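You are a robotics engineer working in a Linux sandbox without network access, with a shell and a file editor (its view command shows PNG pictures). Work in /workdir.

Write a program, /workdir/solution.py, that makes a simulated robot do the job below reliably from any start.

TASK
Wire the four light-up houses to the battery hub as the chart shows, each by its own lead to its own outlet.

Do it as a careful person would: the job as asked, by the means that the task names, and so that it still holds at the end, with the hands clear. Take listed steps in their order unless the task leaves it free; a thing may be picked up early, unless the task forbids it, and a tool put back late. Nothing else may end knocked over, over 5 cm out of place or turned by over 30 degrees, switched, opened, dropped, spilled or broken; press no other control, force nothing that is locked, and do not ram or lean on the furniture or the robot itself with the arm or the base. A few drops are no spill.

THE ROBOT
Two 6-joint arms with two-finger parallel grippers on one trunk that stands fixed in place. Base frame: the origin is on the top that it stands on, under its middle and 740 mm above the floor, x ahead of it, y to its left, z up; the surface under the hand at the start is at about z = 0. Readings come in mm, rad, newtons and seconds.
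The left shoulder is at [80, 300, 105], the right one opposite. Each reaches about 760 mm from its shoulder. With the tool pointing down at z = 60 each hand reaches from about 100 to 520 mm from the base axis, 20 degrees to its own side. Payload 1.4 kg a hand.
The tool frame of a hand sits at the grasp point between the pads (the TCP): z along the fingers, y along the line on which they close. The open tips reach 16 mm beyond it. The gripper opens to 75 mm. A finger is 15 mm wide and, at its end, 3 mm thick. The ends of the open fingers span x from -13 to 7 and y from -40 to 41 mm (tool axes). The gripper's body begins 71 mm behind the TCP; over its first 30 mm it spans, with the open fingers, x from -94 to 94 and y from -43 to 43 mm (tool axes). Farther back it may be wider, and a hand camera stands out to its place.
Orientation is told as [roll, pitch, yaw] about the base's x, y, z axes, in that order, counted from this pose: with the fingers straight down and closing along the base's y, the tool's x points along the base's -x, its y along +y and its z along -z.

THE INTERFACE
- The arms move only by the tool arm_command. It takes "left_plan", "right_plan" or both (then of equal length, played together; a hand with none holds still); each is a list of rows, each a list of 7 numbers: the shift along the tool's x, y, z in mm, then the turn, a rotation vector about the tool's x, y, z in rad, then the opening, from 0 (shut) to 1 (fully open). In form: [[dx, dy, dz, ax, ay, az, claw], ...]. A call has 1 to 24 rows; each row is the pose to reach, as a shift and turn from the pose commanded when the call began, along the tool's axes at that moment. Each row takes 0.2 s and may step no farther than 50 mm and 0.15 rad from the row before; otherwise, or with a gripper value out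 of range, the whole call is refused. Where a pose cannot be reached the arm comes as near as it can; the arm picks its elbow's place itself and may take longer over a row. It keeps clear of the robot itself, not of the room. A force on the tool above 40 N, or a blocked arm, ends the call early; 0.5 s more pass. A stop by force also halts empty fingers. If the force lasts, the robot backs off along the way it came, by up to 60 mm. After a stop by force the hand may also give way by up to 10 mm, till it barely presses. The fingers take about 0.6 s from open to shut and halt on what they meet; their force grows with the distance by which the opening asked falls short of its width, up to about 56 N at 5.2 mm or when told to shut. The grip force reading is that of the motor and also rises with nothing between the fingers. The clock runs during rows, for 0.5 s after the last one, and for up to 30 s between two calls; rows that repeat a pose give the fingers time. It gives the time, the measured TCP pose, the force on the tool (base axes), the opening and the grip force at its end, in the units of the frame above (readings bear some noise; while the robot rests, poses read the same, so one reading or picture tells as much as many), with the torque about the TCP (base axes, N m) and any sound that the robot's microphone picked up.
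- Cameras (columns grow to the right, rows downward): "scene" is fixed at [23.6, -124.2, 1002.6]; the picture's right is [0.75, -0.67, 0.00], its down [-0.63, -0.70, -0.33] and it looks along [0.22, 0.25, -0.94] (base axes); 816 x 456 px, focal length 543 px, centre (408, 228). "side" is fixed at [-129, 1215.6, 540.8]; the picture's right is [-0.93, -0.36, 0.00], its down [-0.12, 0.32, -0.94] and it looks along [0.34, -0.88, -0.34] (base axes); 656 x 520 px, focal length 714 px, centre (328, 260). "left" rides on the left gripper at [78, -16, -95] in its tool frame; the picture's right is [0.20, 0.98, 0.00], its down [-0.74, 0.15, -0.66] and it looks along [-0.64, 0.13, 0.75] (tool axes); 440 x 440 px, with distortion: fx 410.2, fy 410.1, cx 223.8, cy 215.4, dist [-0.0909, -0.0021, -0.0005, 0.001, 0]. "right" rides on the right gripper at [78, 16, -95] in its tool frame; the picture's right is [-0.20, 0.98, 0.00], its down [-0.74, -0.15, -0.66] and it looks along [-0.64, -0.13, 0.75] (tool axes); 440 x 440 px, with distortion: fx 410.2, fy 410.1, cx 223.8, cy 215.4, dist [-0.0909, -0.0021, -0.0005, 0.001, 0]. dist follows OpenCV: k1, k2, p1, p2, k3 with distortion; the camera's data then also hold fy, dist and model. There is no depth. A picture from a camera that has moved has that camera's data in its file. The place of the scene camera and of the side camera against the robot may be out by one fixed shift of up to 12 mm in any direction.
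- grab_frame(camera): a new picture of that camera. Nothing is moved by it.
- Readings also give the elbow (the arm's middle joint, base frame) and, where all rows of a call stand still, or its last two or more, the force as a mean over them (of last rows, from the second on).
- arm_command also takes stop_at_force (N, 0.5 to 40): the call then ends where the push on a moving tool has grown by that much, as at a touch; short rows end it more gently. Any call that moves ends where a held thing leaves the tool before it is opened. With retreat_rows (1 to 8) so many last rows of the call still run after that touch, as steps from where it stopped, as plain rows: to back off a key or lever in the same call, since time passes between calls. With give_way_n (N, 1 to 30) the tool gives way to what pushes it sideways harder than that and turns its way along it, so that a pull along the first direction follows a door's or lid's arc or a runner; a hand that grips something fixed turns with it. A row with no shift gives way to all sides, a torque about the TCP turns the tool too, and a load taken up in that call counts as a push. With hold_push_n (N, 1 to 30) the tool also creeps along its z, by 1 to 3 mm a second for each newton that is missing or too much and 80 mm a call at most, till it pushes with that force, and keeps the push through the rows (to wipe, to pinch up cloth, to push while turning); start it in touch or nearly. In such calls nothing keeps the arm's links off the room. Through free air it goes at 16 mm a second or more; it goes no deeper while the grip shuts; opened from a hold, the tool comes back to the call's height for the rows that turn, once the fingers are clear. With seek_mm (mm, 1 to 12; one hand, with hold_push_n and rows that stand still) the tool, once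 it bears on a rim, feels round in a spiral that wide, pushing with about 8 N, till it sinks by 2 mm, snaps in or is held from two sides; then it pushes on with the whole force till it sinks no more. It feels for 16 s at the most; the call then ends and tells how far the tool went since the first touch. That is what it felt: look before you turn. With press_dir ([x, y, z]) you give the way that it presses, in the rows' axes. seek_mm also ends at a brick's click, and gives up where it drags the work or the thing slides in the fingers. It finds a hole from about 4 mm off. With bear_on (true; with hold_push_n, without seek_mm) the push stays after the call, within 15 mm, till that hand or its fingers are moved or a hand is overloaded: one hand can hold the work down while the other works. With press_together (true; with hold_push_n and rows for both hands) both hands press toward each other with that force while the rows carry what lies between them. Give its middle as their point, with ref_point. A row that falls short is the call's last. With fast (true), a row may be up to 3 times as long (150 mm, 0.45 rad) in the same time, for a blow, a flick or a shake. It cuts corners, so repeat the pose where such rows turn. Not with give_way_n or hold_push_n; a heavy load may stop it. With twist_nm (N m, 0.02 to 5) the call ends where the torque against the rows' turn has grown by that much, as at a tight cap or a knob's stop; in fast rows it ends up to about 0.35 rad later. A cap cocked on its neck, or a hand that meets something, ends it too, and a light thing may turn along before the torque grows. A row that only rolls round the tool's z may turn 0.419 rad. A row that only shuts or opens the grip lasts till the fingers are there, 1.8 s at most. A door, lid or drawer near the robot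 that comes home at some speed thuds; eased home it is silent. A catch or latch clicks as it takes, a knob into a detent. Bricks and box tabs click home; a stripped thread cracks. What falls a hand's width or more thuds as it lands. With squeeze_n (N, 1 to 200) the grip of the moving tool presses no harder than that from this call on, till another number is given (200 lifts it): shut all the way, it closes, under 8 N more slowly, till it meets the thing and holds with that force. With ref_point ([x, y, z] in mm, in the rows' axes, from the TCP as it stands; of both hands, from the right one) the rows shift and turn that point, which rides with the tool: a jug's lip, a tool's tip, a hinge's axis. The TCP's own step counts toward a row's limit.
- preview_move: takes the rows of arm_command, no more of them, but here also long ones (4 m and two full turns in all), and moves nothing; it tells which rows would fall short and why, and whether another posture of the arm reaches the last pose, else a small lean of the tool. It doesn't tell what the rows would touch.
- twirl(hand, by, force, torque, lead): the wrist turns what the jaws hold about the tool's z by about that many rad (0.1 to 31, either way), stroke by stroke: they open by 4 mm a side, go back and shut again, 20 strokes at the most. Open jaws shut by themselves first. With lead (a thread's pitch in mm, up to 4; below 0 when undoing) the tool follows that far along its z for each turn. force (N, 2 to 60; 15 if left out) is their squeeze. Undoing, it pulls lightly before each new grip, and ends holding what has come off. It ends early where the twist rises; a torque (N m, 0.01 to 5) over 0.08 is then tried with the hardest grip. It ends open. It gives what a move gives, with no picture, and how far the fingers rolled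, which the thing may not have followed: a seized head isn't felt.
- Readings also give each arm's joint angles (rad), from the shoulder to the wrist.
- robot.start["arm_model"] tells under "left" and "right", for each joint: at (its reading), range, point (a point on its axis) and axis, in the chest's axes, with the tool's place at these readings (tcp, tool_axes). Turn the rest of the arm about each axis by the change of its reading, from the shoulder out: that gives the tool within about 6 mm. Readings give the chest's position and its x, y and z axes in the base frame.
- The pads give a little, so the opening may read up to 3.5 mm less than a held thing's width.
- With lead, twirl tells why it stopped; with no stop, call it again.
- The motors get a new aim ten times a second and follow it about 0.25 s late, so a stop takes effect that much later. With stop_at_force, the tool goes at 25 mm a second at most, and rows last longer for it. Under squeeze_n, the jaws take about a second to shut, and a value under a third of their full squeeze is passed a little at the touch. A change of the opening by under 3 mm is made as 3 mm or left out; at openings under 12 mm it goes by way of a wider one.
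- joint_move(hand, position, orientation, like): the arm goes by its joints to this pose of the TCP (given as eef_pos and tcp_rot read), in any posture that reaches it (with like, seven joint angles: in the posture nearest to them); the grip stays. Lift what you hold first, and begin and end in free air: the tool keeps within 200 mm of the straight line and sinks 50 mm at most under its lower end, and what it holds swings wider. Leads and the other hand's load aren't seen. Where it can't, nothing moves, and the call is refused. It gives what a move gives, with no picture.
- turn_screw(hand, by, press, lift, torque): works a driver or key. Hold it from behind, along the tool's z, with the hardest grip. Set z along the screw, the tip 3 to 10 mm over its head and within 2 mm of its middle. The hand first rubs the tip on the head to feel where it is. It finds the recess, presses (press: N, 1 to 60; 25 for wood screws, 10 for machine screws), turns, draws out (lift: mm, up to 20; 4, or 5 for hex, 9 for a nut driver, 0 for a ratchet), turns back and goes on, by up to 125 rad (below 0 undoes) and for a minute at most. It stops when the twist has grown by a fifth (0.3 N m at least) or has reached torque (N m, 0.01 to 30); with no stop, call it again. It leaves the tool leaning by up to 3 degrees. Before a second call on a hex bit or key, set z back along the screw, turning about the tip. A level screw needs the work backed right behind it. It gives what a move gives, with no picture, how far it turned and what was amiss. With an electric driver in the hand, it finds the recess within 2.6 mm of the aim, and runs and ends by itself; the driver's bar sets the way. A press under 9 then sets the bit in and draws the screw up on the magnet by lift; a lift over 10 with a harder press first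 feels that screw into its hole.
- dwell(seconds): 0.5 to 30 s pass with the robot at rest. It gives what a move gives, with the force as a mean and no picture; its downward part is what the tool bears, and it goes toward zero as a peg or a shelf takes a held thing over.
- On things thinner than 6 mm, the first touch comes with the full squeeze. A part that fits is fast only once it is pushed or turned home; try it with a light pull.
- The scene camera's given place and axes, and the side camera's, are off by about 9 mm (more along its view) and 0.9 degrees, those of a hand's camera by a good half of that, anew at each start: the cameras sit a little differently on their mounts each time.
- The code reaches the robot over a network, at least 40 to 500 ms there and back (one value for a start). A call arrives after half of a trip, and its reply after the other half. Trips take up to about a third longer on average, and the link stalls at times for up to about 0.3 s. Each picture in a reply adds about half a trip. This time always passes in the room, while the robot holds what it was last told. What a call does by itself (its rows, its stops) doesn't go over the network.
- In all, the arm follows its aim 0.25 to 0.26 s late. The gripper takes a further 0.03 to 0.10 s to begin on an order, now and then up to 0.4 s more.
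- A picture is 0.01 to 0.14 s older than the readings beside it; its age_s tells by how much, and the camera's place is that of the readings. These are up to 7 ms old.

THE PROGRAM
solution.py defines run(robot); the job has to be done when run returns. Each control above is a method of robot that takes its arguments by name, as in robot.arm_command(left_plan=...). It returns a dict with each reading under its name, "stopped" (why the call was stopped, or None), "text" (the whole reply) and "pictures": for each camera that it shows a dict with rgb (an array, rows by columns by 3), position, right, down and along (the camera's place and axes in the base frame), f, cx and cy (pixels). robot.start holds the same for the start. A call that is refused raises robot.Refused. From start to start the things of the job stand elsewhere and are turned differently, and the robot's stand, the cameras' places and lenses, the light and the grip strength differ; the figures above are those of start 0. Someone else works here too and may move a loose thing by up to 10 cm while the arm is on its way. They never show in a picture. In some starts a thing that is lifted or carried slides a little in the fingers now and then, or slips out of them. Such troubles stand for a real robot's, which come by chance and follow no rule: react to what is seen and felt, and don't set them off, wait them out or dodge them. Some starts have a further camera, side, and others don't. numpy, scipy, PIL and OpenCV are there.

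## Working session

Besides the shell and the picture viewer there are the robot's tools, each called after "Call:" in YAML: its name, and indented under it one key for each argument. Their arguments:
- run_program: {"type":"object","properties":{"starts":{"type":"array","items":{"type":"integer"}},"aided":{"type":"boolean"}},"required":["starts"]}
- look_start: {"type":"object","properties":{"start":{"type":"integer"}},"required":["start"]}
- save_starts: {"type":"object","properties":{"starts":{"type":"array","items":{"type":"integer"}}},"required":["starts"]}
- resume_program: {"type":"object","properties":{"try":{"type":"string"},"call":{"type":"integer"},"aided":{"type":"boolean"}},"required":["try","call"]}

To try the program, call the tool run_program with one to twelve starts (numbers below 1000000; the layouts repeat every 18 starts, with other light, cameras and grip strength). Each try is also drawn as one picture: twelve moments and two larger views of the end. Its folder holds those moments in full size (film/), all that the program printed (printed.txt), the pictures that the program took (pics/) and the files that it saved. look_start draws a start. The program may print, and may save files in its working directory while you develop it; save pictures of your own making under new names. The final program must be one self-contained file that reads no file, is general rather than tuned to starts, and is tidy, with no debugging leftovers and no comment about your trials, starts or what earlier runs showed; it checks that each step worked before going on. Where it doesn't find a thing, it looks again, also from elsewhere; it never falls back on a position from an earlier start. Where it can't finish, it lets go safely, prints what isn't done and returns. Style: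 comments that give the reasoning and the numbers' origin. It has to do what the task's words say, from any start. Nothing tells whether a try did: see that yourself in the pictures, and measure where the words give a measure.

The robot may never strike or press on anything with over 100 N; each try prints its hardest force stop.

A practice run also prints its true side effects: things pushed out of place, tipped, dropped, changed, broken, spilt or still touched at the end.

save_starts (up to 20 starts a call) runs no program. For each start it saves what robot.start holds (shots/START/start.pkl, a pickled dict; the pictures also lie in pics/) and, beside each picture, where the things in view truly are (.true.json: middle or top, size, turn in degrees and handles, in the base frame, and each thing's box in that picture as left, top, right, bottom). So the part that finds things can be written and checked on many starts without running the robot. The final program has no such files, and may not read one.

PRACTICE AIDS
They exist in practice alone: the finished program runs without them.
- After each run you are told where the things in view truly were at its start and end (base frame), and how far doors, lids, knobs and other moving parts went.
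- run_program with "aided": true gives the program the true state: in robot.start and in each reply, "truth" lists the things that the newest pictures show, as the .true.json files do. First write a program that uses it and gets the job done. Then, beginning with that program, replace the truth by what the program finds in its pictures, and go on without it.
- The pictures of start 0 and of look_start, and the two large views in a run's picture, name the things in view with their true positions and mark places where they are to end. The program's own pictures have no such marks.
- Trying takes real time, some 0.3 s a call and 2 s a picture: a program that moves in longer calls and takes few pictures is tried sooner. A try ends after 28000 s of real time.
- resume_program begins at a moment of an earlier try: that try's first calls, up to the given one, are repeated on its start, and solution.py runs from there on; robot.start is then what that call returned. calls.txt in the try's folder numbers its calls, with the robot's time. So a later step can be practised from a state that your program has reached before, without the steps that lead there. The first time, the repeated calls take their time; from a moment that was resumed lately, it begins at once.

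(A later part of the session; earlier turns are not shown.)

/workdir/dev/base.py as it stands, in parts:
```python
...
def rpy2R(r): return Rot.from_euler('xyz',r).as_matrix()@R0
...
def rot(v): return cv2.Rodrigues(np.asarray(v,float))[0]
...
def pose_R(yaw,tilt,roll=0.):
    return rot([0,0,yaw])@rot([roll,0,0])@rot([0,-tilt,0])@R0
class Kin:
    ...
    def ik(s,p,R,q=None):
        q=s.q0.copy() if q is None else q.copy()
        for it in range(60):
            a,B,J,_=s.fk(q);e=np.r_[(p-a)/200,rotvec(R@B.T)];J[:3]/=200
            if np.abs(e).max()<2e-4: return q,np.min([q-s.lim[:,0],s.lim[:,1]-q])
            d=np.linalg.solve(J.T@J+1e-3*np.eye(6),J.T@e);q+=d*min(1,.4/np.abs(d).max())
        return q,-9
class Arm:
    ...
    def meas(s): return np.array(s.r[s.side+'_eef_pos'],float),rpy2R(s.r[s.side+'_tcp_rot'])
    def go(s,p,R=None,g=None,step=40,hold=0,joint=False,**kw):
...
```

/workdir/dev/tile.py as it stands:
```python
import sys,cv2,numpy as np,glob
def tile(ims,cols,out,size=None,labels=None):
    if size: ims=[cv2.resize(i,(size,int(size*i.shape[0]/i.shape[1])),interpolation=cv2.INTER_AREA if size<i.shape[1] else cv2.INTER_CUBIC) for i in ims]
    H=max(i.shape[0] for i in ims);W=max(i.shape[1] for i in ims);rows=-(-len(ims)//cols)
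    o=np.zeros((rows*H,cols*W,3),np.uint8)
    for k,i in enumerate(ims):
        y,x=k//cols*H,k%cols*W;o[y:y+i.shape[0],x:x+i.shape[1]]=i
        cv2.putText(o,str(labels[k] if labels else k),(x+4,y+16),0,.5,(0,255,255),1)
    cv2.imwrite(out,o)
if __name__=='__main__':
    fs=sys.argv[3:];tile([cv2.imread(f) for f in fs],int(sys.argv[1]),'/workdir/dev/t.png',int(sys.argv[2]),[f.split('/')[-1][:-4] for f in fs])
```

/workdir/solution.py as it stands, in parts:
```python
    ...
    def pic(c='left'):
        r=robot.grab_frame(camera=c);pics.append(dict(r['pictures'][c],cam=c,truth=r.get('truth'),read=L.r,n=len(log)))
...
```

View /workdir/dev/t.png

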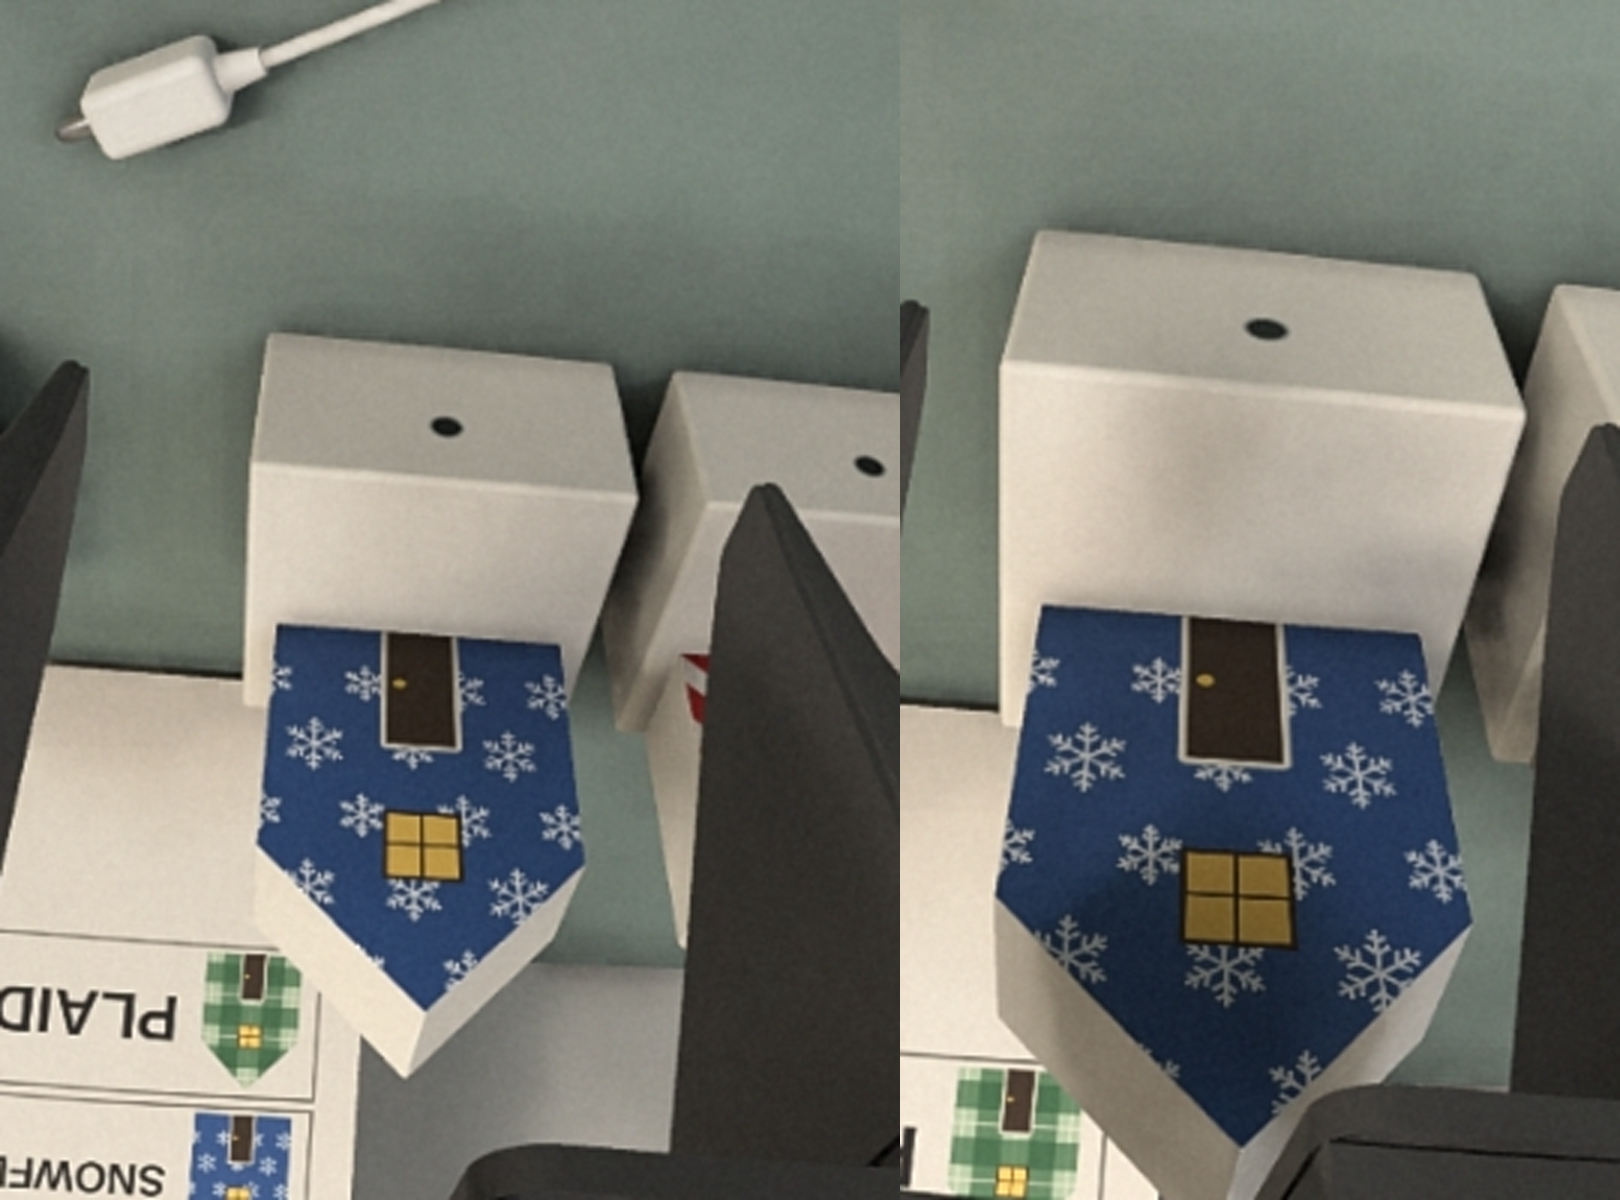

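View /workdir/dev/t2.png

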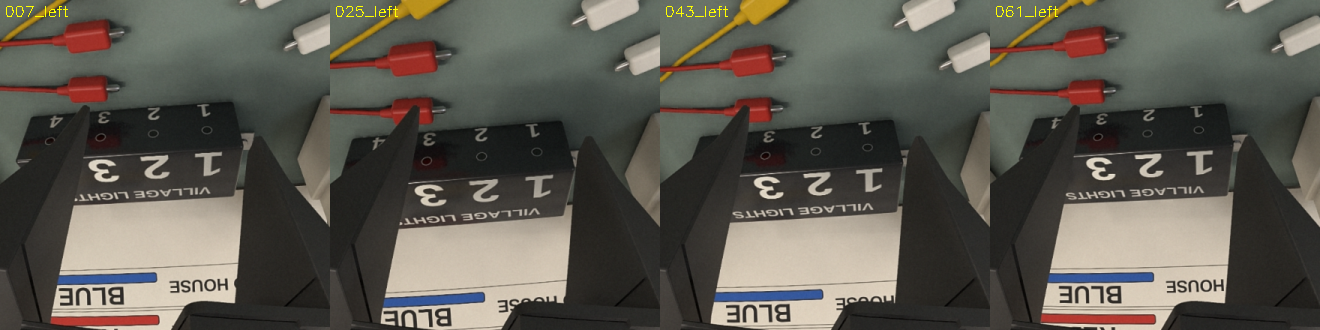

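```bash
cd /workdir; cat > dev/cam.py <<'E'
import json
class View:
    def __init__(s,pic):
        s.rgb=np.asarray(pic['rgb']);s.pos=np.array(pic['position'],float)
        u,_,v=np.linalg.svd(np.array([pic['right'],pic['down'],pic['along']],float));s.R=u@v
        s.f=np.array([pic['f'],pic.get('fy',pic['f'])]);s.c=np.array([pic['cx'],pic['cy']])-.5
        s.dist=np.array(pic.get('dist',np.zeros(5)),float)
    def project(s,P):
        C=(np.asarray(P,float)-s.pos)@s.R.T;z=np.maximum(C[...,2],1);x,y=C[...,0]/z,C[...,1]/z
        k1,k2,p1,p2,k3=s.dist;r=np.minimum(x*x+y*y,1.5);g=1+r*(k1+r*(k2+r*k3))
        return np.stack([x*g+2*p1*x*y+p2*(r+2*x*x),y*g+p1*(r+2*y*y)+2*p2*x*y],-1)*s.f+s.c
    def ray(s,uv):
        K=np.array([[s.f[0],0,s.c[0]],[0,s.f[1],s.c[1]],[0,0,1]])
        n=cv2.undistortPoints(np.asarray(uv,float).reshape(-1,1,2),K,s.dist).reshape(-1,2)
        return (np.c_[n,np.ones(len(n))]@s.R).reshape(np.shape(uv)[:-1]+(3,))
def load(f):
    j=json.load(open(f[:-4]+'.json'));j['rgb']=cv2.imread(f)[...,::-1].copy();return View(j)
E
cat > dev/ba.py <<'E'
exec(open('dev/base.py').read());exec(open('dev/cam.py').read())
from scipy.optimize import least_squares
A=load('runs/003_start0/pics/002_left.png');B=load('shots/0/pics/000_left.png')
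a=np.array([(267,332),(612,365),(249,461),(640,498),(446.5,426.5),(277,624),(560,645),(257,842),(585,862),(428,1011),(244,706),(384,810),(462,814),(464,883),(383,878),(387,631),(452,636),(385,743),(456,747)])/3-1/3+(90,20)
b=(np.array([(1036,228),(1476,272),(999,360),(1528,412),(1266,329),(1042,604),(1420,633),(996,893),(1473,920),(1242,1145),(1002,726),(1182,848),(1292,855),(1297,950),(1179,944),(1189,616),(1276,622),(1186,757),(1283,762)])-(900,0))/3-1/3+(110,40)
def model(d):
    H,h,fx,fw,ez,az,D,ww,w0,w1,dw,dz=d;W=35
    return np.array([(0,-W,0),(0,W,0),(0,-W,H),(0,W,H),(0,0,h),(fx,-fw,H),(fx,fw,H),(fx,-fw,ez),(fx,fw,ez),(fx,0,az),(D,-W,H),(fx,-ww,w0),(fx,ww,w0),(fx,ww,w1),(fx,-ww,w1),(fx,-dw,H),(fx,dw,H),(fx,-dw,dz),(fx,dw,dz)])
def res(x):
    M=model(x[12:]);return np.concatenate([(v.project(M@rot(x[6*i+3:6*i+6]).T+x[6*i:6*i+3])-o).ravel() for i,(v,o) in enumerate(((A,a),(B,b)))])
r=least_squares(res,[430,290,0,0,0,0]*2+[40,25,40,30,90,115,80,7,85,98,6,70]);np.set_printoptions(suppress=True,precision=2);print(r.x[:12].reshape(2,6),r.x[12:],np.std(r.fun))
C=load('runs/003_start0/pics/007_left.png')
c=np.array([(174,469),(474,442),(791,414),(1121,390),(1288,212),(70,325),(1348,492),(1284,792)])/4-.375+(0,20)
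def m2(d):
    h,W,H,D=d;s=34
    return np.array([(0,-1.5*s,h),(0,-.5*s,h),(0,.5*s,h),(0,1.5*s,h),(0,W,0),(0,-W,0),(0,W,H),(D,W,H)])
r=least_squares(lambda x:(C.project(m2(x[6:])@rot(x[3:6]).T+x[:3])-c).ravel(),[430,100,0,0,0,0,25,70,40,60]);print(r.x,np.std(r.fun))
E
python3 dev/ba.py
```

```text
[[400.83 296.41  42.13  -0.04  -0.05   0.08]
 [410.65 299.21  33.61  -0.02  -0.04   0.09]] [ 40.42  25.35  41.41  28.8   91.5  120.43  68.88   6.93  83.18  96.91
   6.59  68.2 ] 0.2501596506647342
[407.08  98.93  30.37  -0.07  -0.01   0.08  25.27  71.27  40.64  56.85] 0.2541163331156973
```

```bash
cd /workdir; ls -ld --time-style=full-iso runs/*/ runs/*/printed.txt; python3 - <<'E'
exec(open('dev/base.py').read())
st=pickle.load(open('shots/0/start.pkl','rb'))
k=Kin(st,'left')
# camera-pose driven survey: how high can the camera be while looking steeply down?
cam=np.array([78,-16,-95.]);al=np.array([-.64,.13,.75]);al/=np.linalg.norm(al)
for target in ([300,300],[300,100],[300,-100],[180,100],[400,100],[300,500]):
    best=[]
    for yaw in np.arange(-3,3,.3):
        for tilt in (-.6,-.45,-.3,-.15,0):
            R=pose_R(yaw,tilt);d=R@al
            for h in (450,400,350,300,250):
                c=np.r_[target,0]+d*h/d[2];p=c-R@cam
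                if k.ik(p,R)[1]>.08: best.append((h,round(tilt,2),round(yaw,1),p.round()));break
    best.sort(key=lambda b:-b[0]+b[1]*100);print(target,best[:3])
E
```

```text
drwxr-xr-x 4 agent agent 4096 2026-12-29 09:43:41.048181023 +0000 runs/002_start0/
-rw-r--r-- 1 agent agent 3947 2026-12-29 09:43:31.478703297 +0000 runs/002_start0/printed.txt
drwxr-xr-x 4 agent agent 4096 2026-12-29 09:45:44.108186907 +0000 runs/003_start0/
-rw-r--r-- 1 agent agent 1366 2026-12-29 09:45:38.459751913 +0000 runs/003_start0/printed.txt
drwxr-xr-x 4 agent agent 4096 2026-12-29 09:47:33.172192120 +0000 runs/004_start0/
-rw-r--r-- 1 agent agent   60 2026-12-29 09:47:28.370228622 +0000 runs/004_start0/printed.txt
drwxr-xr-x 4 agent agent 4096 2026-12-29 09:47:18.656191427 +0000 runs/004_start2/
-rw-r--r-- 1 agent agent   60 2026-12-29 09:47:13.817587737 +0000 runs/004_start2/printed.txt
[300, 300] [(300, -0.6, np.float64(-2.1), array([290., 330., 178.])), (300, -0.6, np.float64(1.8), array([328., 285., 178.])), (300, -0.6, np.float64(2.1), array([331., 294., 178.]))]
[300, 100] [(350, -0.6, np.float64(-2.7), array([311., 139., 228.])), (350, -0.6, np.float64(1.5), array([328.,  71., 228.])), (350, -0.45, np.float64(-2.7), array([343., 156., 231.]))]
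[300, -100] [(300, -0.6, np.float64(-3.0), array([318., -73., 178.])), (300, -0.45, np.float64(-3.0), array([346., -68., 181.])), (250, -0.6, np.float64(0.9), array([ 304., -123.,  128.]))]
[180, 100] [(350, -0.6, np.float64(1.2), array([199.,  64., 228.])), (300, -0.6, np.float64(-3.0), array([198., 127., 178.])), (300, -0.6, np.float64(0.9), array([185.,  69., 178.]))]
[400, 100] [(300, -0.6, np.float64(-2.4), array([400., 132., 178.])), (300, -0.6, np.float64(1.5), array([422.,  77., 178.])), (300, -0.45, np.float64(-2.4), array([420., 152., 181.]))]
[300, 500] [(350, -0.6, np.float64(-1.5), array([268., 524., 228.])), (300, -0.6, np.float64(-1.2), array([270., 511., 178.])), (300, -0.6, np.float64(2.7), array([329., 512., 178.]))]
```

```bash
cd /workdir; cat > dev/fit.py <<'E'
from scipy.ndimage import gaussian_filter1d
def sample(img,uv):
    uv=np.asarray(uv,np.float32);sh=uv.shape[:-1];uv=uv.reshape(-1,sh[-1] if len(sh)>1 else 1,2) if len(sh)>1 else uv.reshape(1,-1,2)
    o=cv2.remap(img,uv[...,0],uv[...,1],cv2.INTER_LINEAR,borderMode=cv2.BORDER_REPLICATE)
    return o.reshape(sh+img.shape[2:])
def ring(x,r,n=20):
    a=np.arange(n)*2*np.pi/n
    return np.c_[np.full(n,x),r*np.cos(a),r*np.sin(a)]
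def plug_parts(L=13,W=7.5,r=2,pr=2.5,pl=10,ch=1.5,cr=1.7,b0=3.5,b1=2.6,bl=10):
    d=np.array([(np.cos(a)*np.cos(e),np.sin(a)*np.cos(e),np.sin(e)) for e in np.radians(np.arange(-90,91,22.5)) for a in np.radians(np.arange(0,360,22.5))]).round(6)
    d=np.unique(d,axis=0)
    body=np.vstack([np.array(s)*[L-r,W-r,W-r]+r*d[(d*s>=0).all(1)] for s in np.array(np.meshgrid(*[[-1,1]]*3)).reshape(3,-1).T])
    return [body,np.vstack([ring(L,pr),ring(L+pl-ch,pr),ring(L+pl,cr)]),np.vstack([ring(-L,b0),ring(-L-bl,b1)])]
def outline(view,parts,p,R,gap=2.5):
    hulls=[];out=[]
    for V in parts:
        uv=view.project(V@R.T+p).astype(np.float32);i=cv2.convexHull(uv,returnPoints=False)[:,0];hulls.append((uv[i],V[i]))
    for k,(uv,V) in enumerate(hulls):
        uv=np.vstack([uv,uv[:1]]);V=np.vstack([V,V[:1]]);d=np.diff(uv,axis=0);l=np.linalg.norm(d,axis=1)+1e-9;c=np.r_[0,np.cumsum(l)]
        t=np.arange(.01,c[-1],gap if k==0 else gap*.6);j=np.searchsorted(c,t)-1;f=((t-c[j])/l[j])[:,None]
        q=uv[j]+f*d[j];P=V[j]+f*(V[j+1]-V[j]);n=d[j][:,::-1]*[1,-1]/l[j,None]
        n*=np.sign(((q-uv.mean(0))*n).sum(1))[:,None]
        keep=np.ones(len(t),bool)
        for m,(h,_) in enumerate(hulls):
            if m!=k and 0 in (m,k): keep&=np.array([cv2.pointPolygonTest(h,(float(a),float(b)),True)<-1 for a,b in q],bool)
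        out.append((P[keep],n[keep],np.full(keep.sum(),k)))
    return [np.concatenate(x) for x in zip(*out)]
def find_edges(view,uv,n,reach,score):
    t=np.arange(-reach-4,reach+4.1,.5)
    tang=n[:,::-1]*[1,-1]
    pts=uv[:,None]+t[None,:,None]*n[:,None]
    prof=(2*sample(view.img,pts)+sample(view.img,pts+tang[:,None]*.9)+sample(view.img,pts-tang[:,None]*.9))/4
    S=score(prof,pts)
    W=S*np.exp(-.5*(t/reach)**2)
    peak=(S>=np.roll(S,1,1))&(S>=np.roll(S,-1,1))&(np.abs(t)<=reach)
    W=np.where(peak,W,0);j=W.argmax(1).clip(1,len(t)-2);i=np.arange(len(j))
    a,b,c=S[i,j-1],S[i,j],S[i,j+1]
    off=t[j]+.5*np.clip((a-c)/(2*(a-2*b+c)-1e-9),-1,1)
    return off,np.where(W[i,j]>0,b,0)
def grad(prof): return gaussian_filter1d(prof,1.3,axis=1,order=1)*2
def any_edge(prof,pts): return np.linalg.norm(grad(prof),axis=2)/1.7
def show(view,uv,off,n,ok,box=None,z=4):
    lo=np.maximum(uv.min(0)-15,0).astype(int);hi=np.minimum(uv.max(0)+15,view.rgb.shape[1::-1]).astype(int)
    im=cv2.resize(view.rgb[lo[1]:hi[1],lo[0]:hi[0],::-1],None,fx=z,fy=z,interpolation=cv2.INTER_CUBIC)
    for q,o in zip(uv,ok): cv2.circle(im,tuple(((q-lo+.5)*z).astype(int).tolist()),1,(0,255,0) if o else (255,0,255),-1)
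    return im
E
cat > dev/cal_plug.py <<'E'
exec(open('dev/base.py').read());exec(open('dev/cam.py').read());exec(open('dev/fit.py').read())
import sys;sys.path.insert(0,'dev')
from tile import tile
from scipy.optimize import least_squares
np.set_printoptions(suppress=True,precision=2,linewidth=150)
# picture, pixel of body centre, heading deg
items=[('012',(67,100),85),('009',(70,93),85),('026',(67,52),-62),('028',(82,101),-62),('022',(345,145),-62),('007',(95,55),85),('017',(318,142),-62),('017',(226,104),-60),('019',(338,130),-62)]
V=[];X=[]
for f,uv,h in items:
    v=load(f'runs/003_start0/pics/{f}_left.png');v.img=v.rgb.astype(np.float32);d=v.ray(np.array(uv,float));V.append(v)
    X.append(np.r_[v.pos+d*(7.5-v.pos[2])/d[2],0,0,np.radians(h)])
X=np.array(X);dims=np.array([13,7.5,2,2.5,10,1.5,1.7,3.5,2.6,10.]);free=[0,2,3,4,5,6,7,8]
def RR(x): return rot([x[3],x[4],0])@rot([0,0,x[5]])
for it,reach in enumerate((10,8,6,4,3,2,2,2,2)):
    T=[]
    for v,x in zip(V,X):
        P,n,k=outline(v,plug_parts(*dims),x[:3],RR(x));uv=v.project(P@RR(x).T+x[:3]);off,s=find_edges(v,uv,n,reach,any_edge)
        T.append((uv+off[:,None]*n,n,k,s>3,uv,off))
    def res(z):
        d=dims.copy()
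        if it>3: d[free]=z[-8:]
        parts=plug_parts(*d);o=[]
        for v,x,(t,n,k,ok,_,_) in zip(V,z[:-8].reshape(-1,6),T):
            r=np.zeros(len(t))
            for m in range(3): r[k==m]=(v.project(parts[m]@RR(x).T+x[:3])@n[k==m].T).max(0)-(t[k==m]*n[k==m]).sum(1)
            o+=[r*ok,x[3:5]*10]
        return np.concatenate(o+[(z[-8:]-dims[free])*.3])
    r=least_squares(res,np.r_[X.ravel(),dims[free]],loss='cauchy',f_scale=reach/5,max_nfev=8);X=r.x[:-8].reshape(-1,6);dims[free]=r.x[-8:]
    print(it,dims,np.median(np.abs(r.fun)))
print(X)
tile([show(v,t[4],t[5],t[1],t[3]&(np.abs(t[5])<.7),z=3) for v,t in zip(V,T)],3,'dev/t.png')
E
time python3 dev/cal_plug.py
```

```text
0 [13.   7.5  2.   2.5 10.   1.5  1.7  3.5  2.6 10. ] 1.6888820538759788
1 [13.   7.5  2.   2.5 10.   1.5  1.7  3.5  2.6 10. ] 0.968689588142496
2 [13.   7.5  2.   2.5 10.   1.5  1.7  3.5  2.6 10. ] 0.5505836839385694
3 [13.   7.5  2.   2.5 10.   1.5  1.7  3.5  2.6 10. ] 0.44318556895316874
4 [13.43  7.5   2.69  2.44  9.6   0.64  2.    3.68  2.74 10.  ] 0.3003186442382386
5 [13.58  7.5   2.7   2.54  9.38  0.87  1.98  3.64  2.77 10.  ] 0.22356925035524
6 [13.76  7.5   2.84  2.55  9.29  1.02  1.88  3.68  2.45 10.  ] 0.20830228610776658
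7 [13.78  7.5   2.83  2.55  9.27  1.07  1.82  3.69  2.64 10.  ] 0.22363458467920339
8 [13.86  7.5   2.9   2.56  9.24  1.15  1.8   3.79  2.38 10.  ] 0.19733003509600167
[[404.11  71.31   6.99   0.05  -0.09   1.67]
 [408.05  68.01   8.75   0.09  -0.03   1.65]
 [375.3  233.44   8.05  -0.04  -0.04  -1.04]
 [371.1  236.29   9.87   0.32   0.02  -0.97]
 [359.85 231.86   4.73  -0.36  -0.25  -1.19]
 [405.06  64.85  12.37  -0.02  -0.07   1.65]
 [362.59 232.12   4.89   0.17   0.02  -0.93]
 [333.47 196.36   4.39   0.1    0.01  -1.  ]
 [359.71 231.28   8.66   0.38  -0.39  -1.  ]]
real	0m8.098s
user	0m11.841s
sys	0m0.107s
```

View /workdir/dev/t.png

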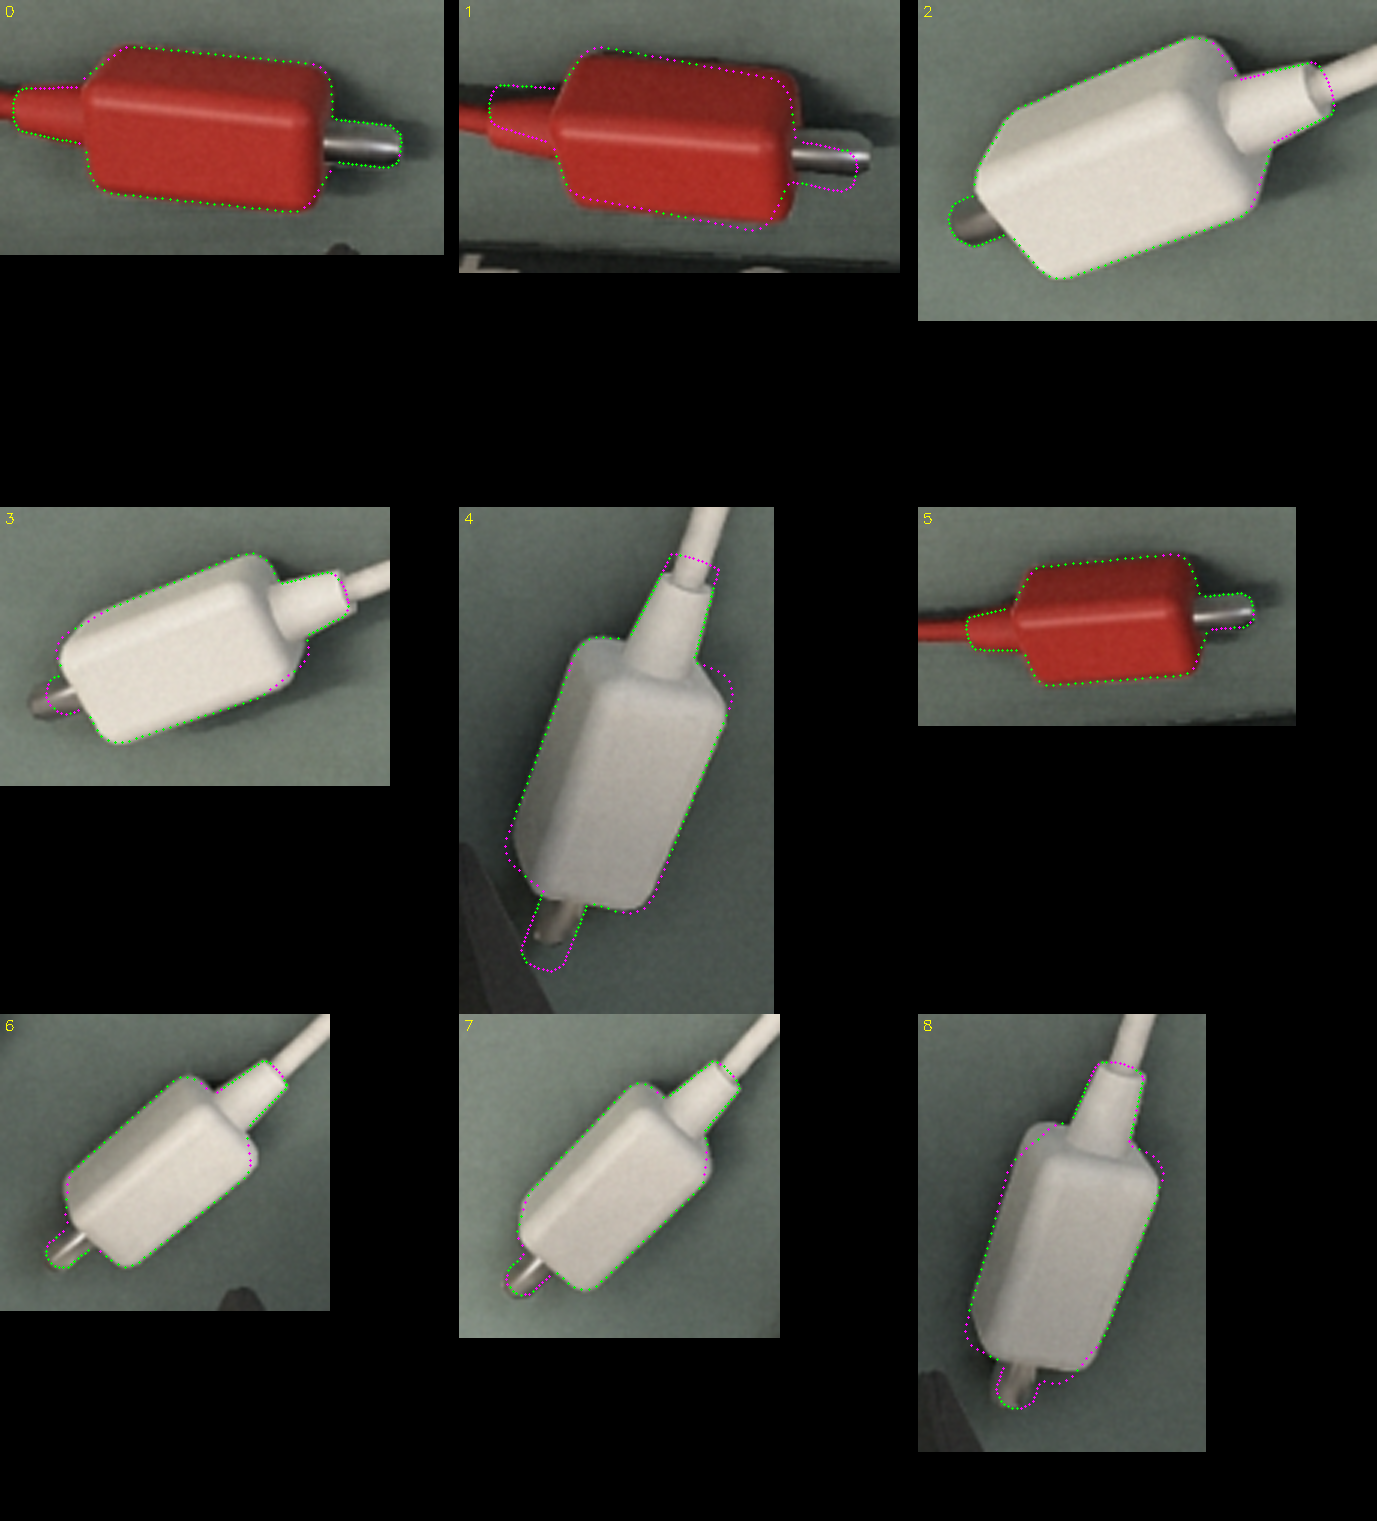

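```bash
cd /workdir; sed -i 's/x\[3:5\]\*10\]/x[3:5]*(300 if it<5 else 30)]/; s/dims=np.array(\[13,7.5,2,2.5,10,1.5,1.7,3.5,2.6,10.\]);free=\[0,2,3,4,5,6,7,8\]/dims=np.array([14,7.5,2.5,2.5,9,1.,1.8,3.7,2.7,9.]);free=[0,2,3,4,5,6,7,8]/; s/(10,8,6,4,3,2,2,2,2)/(12,10,8,6,4,3,2,2,2,2,2)/; s/z=3) for v,t in zip(V,T)\],3/z=2) for v,t in zip(V,T)],5/' dev/cal_plug.py; python3 dev/cal_plug.py
```

```text
0 [14.   7.5  2.5  2.5  9.   1.   1.8  3.7  2.7  9. ] 2.1725367254217076
1 [14.   7.5  2.5  2.5  9.   1.   1.8  3.7  2.7  9. ] 1.768742193418852
2 [14.   7.5  2.5  2.5  9.   1.   1.8  3.7  2.7  9. ] 1.7498471474669657
3 [14.   7.5  2.5  2.5  9.   1.   1.8  3.7  2.7  9. ] 1.6038464711115665
4 [14.   7.5  2.5  2.5  9.   1.   1.8  3.7  2.7  9. ] 1.250759063698169
5 [13.95  7.5   2.6   2.44  9.02  1.    1.81  3.64  2.83  9.  ] 0.8201468103828304
6 [13.94  7.5   2.63  2.41  9.01  1.    1.81  3.66  2.81  9.  ] 0.4846566194888382
7 [13.9   7.5   2.79  2.36  9.05  0.91  1.93  3.57  2.88  9.  ] 0.30079076729361987
8 [13.82  7.5   2.77  2.33  9.03  0.9   1.93  3.51  2.91  9.  ] 0.25565674260604965
9 [13.8   7.5   3.05  2.2   8.58  1.22  2.    3.53  2.7   9.  ] 0.22086878103677776
10 [13.82  7.5   3.04  2.22  8.5   1.11  2.14  3.62  2.87  9.  ] 0.23082015813159273
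[[402.07  71.34   9.57   0.03   0.01   1.49]
 [407.51  68.6    9.42  -0.03  -0.     1.62]
 [374.41 233.88   9.08  -0.04  -0.06  -1.05]
 [371.13 234.62  10.58  -0.01  -0.    -1.06]
 [356.61 233.57   9.1    0.05  -0.14  -1.06]
 [406.58  64.07  10.17  -0.16   0.01   1.56]
 [360.85 232.35   6.75   0.11   0.    -1.05]
 [333.27 196.57   4.57   0.    -0.02  -1.03]
 [361.3  230.73   4.47  -0.02  -0.05  -1.04]]
```

View /workdir/dev/t.png

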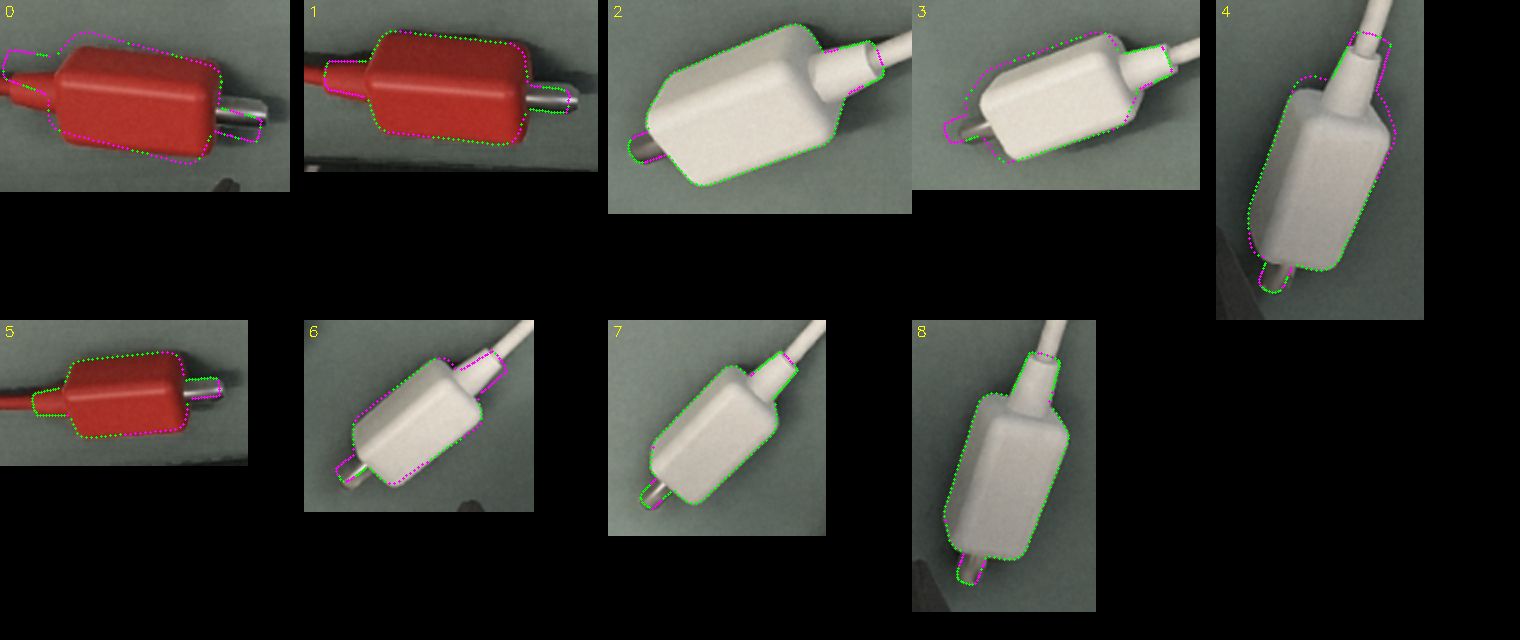

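```bash
cd /workdir; python3 -c "
import cv2,numpy as np
def z(f,x,y,w,h,s):
    i=cv2.imread(f)[y:y+h,x:x+w];i=cv2.resize(i,None,fx=s,fy=s,interpolation=cv2.INTER_CUBIC)
    return (255*(i/255.)**.55).astype(np.uint8)
P='runs/003_start0/pics/'
o=np.vstack([np.hstack([z(P+'031_left.png',0,130,440,310,2),z(P+'022_left.png',0,130,440,310,2)]),np.hstack([z(P+'014_left.png',0,130,440,310,2),np.vstack([np.hstack([z(P+'031_left.png',85,130,55,38,8),z(P+'031_left.png',320,170,55,38,8)]),np.hstack([z(P+'022_left.png',140,140,55,38,8),z(P+'022_left.png',270,160,55,38,8)]),np.zeros((12,880,3),np.uint8)])])])
cv2.imwrite('dev/t.png',o)"
```

```text
(no output)
```

View /workdir/dev/t.png

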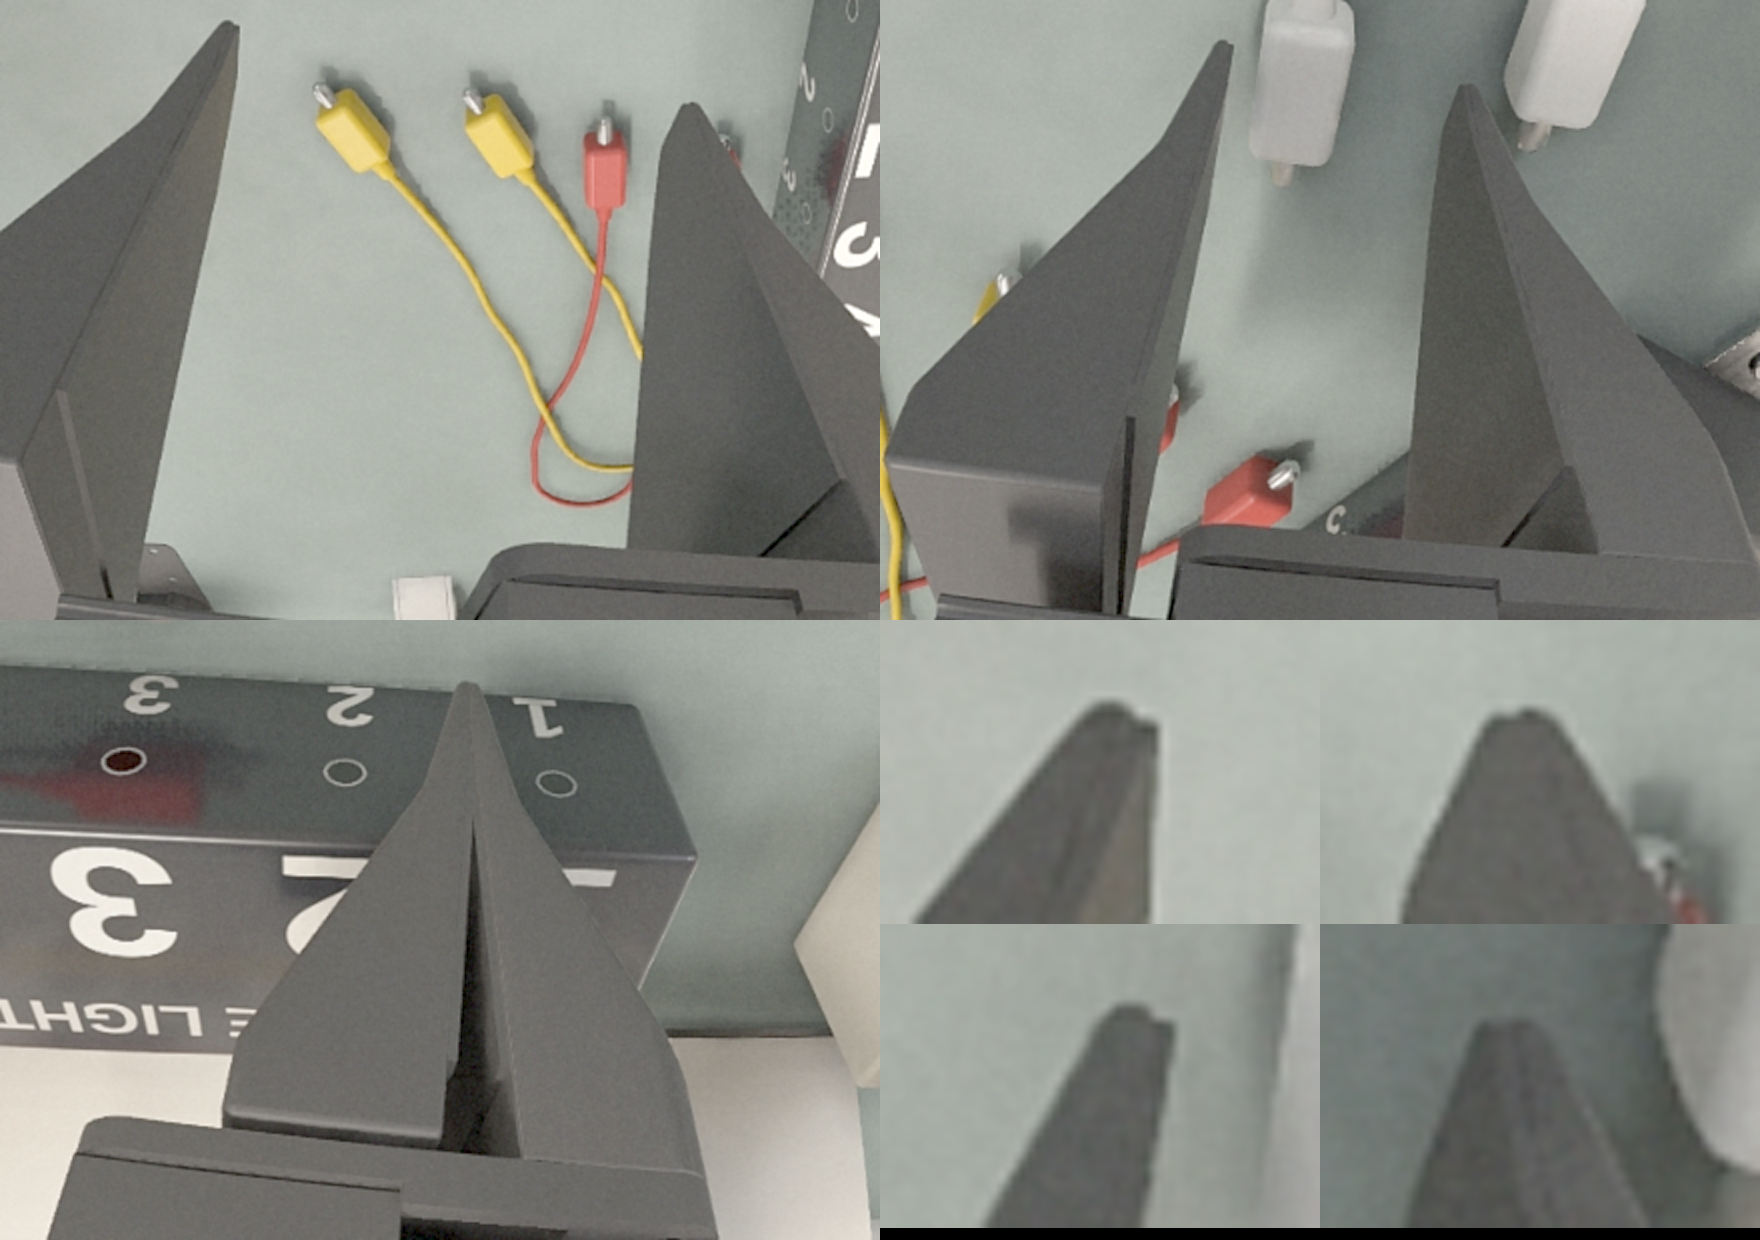

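```bash
cd /workdir; cat > dev/cal_f.py <<'E'
exec(open('dev/base.py').read());exec(open('dev/cam.py').read())
np.set_printoptions(suppress=True,precision=1,linewidth=150)
pics=pickle.load(open('runs/003_start0/pics.pkl','rb'))
def toolview(p):
    v=View(p);r=p['read'];P=np.array(r['left_eef_pos']);R=rpy2R(r['left_tcp_rot']);v.pos=R.T@(v.pos-P);v.R=v.R@R;return v
v=toolview(pics[0]);print(v.pos,v.R.round(3))
for p in pics[:13]: print(toolview(p).pos,end='')
print()
def px(X,Y,w): return np.array([(X-(880 if w==38 else 0))/2-.25,(Y-(620 if w==0 else 0))/2+130-.25])
def tri(side,obs):
    A=np.zeros((3,3));b=np.zeros(3)
    for w,(X,Y) in obs.items():
        d=v.ray(px(X,Y,w));d/=np.linalg.norm(d);o=v.pos-[0,side*w/2,0];M=np.eye(3)-np.outer(d,d);A+=M;b+=M@o
    return np.linalg.solve(A,b)
for n,s,o in [('tip',-1,{75:(228,20),38:(1222,41),0:(464,682)}),('knee',-1,{75:(148,118),38:(1163,145),0:(425,785)}),('shoulder',-1,{38:(917,385),0:(236,1040)}),('base out',-1,{38:(887,460),0:(222,1105)}),('base in',-1,{75:(20,462),38:(1100,490),0:(442,1143)}),
 ('tip',1,{75:(692,102),38:(1467,85),0:(472,682)}),('far',1,{75:(660,150),38:(1445,130)}),('knee',1,{75:(745,185),38:(1535,203),0:(522,805)}),('shoulder',1,{38:(1712,432),0:(678,1057)})]:
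    print(n,s,tri(s,o))
# points on inner faces
for s,w,X,Y in [(-1,75,240,28),(-1,75,236,80),(-1,75,137,590),(-1,75,180,360),(1,75,660,150),(1,75,628,545),(1,75,678,105),(1,38,1445,130),(1,38,1403,540),(1,38,1460,88),(1,38,1490,200),(1,38,1566,466)]:
    d=v.ray(px(X,Y,w));print(s,w,v.pos+d*(s*w/2-.0-v.pos[1])/d[1])
E
python3 dev/cal_f.py
```

```text
[ 77.1 -15.6 -91.9] [[ 0.2  1.  -0. ]
 [-0.7  0.2 -0.7]
 [-0.6  0.1  0.8]]
[ 77.1 -15.6 -91.9][ 76.5 -15.6 -93. ][ 78.7 -16.2 -93.9][ 75.5 -18.6 -92. ][ 77.6 -14.9 -94.9][ 77.9 -15.3 -93.8][ 79.  -12.4 -94.2][ 78.7 -12.3 -93.4][ 76.6 -13.7 -91.9][ 77.  -16.7 -93.2][ 77.8 -15.  -94.5][ 79.2 -15.  -93.9][ 78.9 -16.7 -95.4]
tip -1 [ 5.7  2.2 17.8]
knee -1 [ 4.4 -3.3 -7.1]
shoulder -1 [  5.6 -21.  -49.4]
base out -1 [  5.6 -21.1 -56.7]
base in -1 [  6.7  -1.4 -57.8]
tip 1 [ 6.5  3.5 16.8]
far 1 [-9.   5.4 23.6]
knee 1 [-0.4 12.9  0.5]
shoulder 1 [  6.2  24.6 -45.2]
-1 75 [-12.9 -37.5  44.6]
-1 75 [-24.5 -37.5  43.4]
-1 75 [-71.2 -37.5 -39.3]
-1 75 [-52.9 -37.5  -4.8]
1 75 [-1.3 37.5 12.8]
1 75 [-39.1  37.5 -37.6]
1 75 [ 7.3 37.5 14.1]
1 38 [ 2.9 19.   8.2]
1 38 [-33.7  19.  -40.7]
1 38 [10.7 19.   8.8]
1 38 [ 12.4  19.  -17.6]
1 38 [ 16.1  19.  -55.7]
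```

```bash
cd /workdir; python3 - <<'E'
s=open('dev/cal_f.py').read()
s=s.replace("v=toolview(pics[0])","st=pickle.load(open('shots/0/start.pkl','rb'));v=toolview(dict(st['pictures']['left'],read=st))").replace("for p in pics[:13]: print(toolview(p).pos,end='')","").replace('precision=1','precision=2')
open('dev/cal_f.py','w').write(s)
E
python3 dev/cal_f.py
cat > solution.py <<'E'
exec(open('/workdir/dev/base.py').read())
def run(robot):
    L=Arm(robot,'left')
    np.set_printoptions(suppress=True,precision=1,linewidth=150)
    def watch(n=5):
        q=L.kin.ik(L.p,L.R,L.q())[0]
        for k in range(n):
            print('  %.1f'%L.r['clock'],L.meas()[0]-L.p,(L.kin.ik(*L.meas(),L.q())[0]-q)*1e3)
            L.r=robot.dwell(seconds=.5)
    L.go([340,280,160],pose_R(0,.15),joint=True)
    L.go([350,130,110],pose_R(-.2,.2),joint=True);print('fast');watch(7)
    L.go([380,160,80],step=40);print('fast');watch(5)
    L.go([350,130,110],step=8);print('slow');watch(5)
    L.go([380,160,80],step=3);print('slower');watch(5)
    L.go([383,163,77],step=8);print('small');watch(4)
    L.go([386,166,74],step=8,hold=3);print('small hold');watch(3)
E
```

```text
[ 77.66 -15.18 -94.06] [[ 0.2   0.98 -0.  ]
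 [-0.74  0.15 -0.66]
 [-0.64  0.13  0.76]]

tip -1 [ 7.    2.19 16.08]
knee -1 [ 5.52 -3.28 -8.85]
shoulder -1 [  6.59 -20.89 -51.2 ]
base out -1 [  6.53 -20.95 -58.48]
base in -1 [  7.53  -1.28 -59.55]
tip 1 [ 7.55  3.57 15.19]
far 1 [-7.9  5.4 22.1]
knee 1 [ 0.44 13.04 -0.99]
shoulder 1 [  6.76  24.83 -46.83]
-1 75 [-11.15 -37.5   42.64]
-1 75 [-22.55 -37.5   41.17]
-1 75 [-68.85 -37.5  -41.06]
-1 75 [-50.73 -37.5   -6.79]
1 75 [-0.23 37.5  11.14]
1 75 [-38.5   37.5  -38.96]
1 75 [ 8.4  37.5  12.36]
1 38 [ 4.05 19.    6.39]
1 38 [-33.08  19.   -42.03]
1 38 [11.89 19.    6.85]
1 38 [ 13.52  19.   -19.5 ]
1 38 [ 17.08  19.   -57.66]
```

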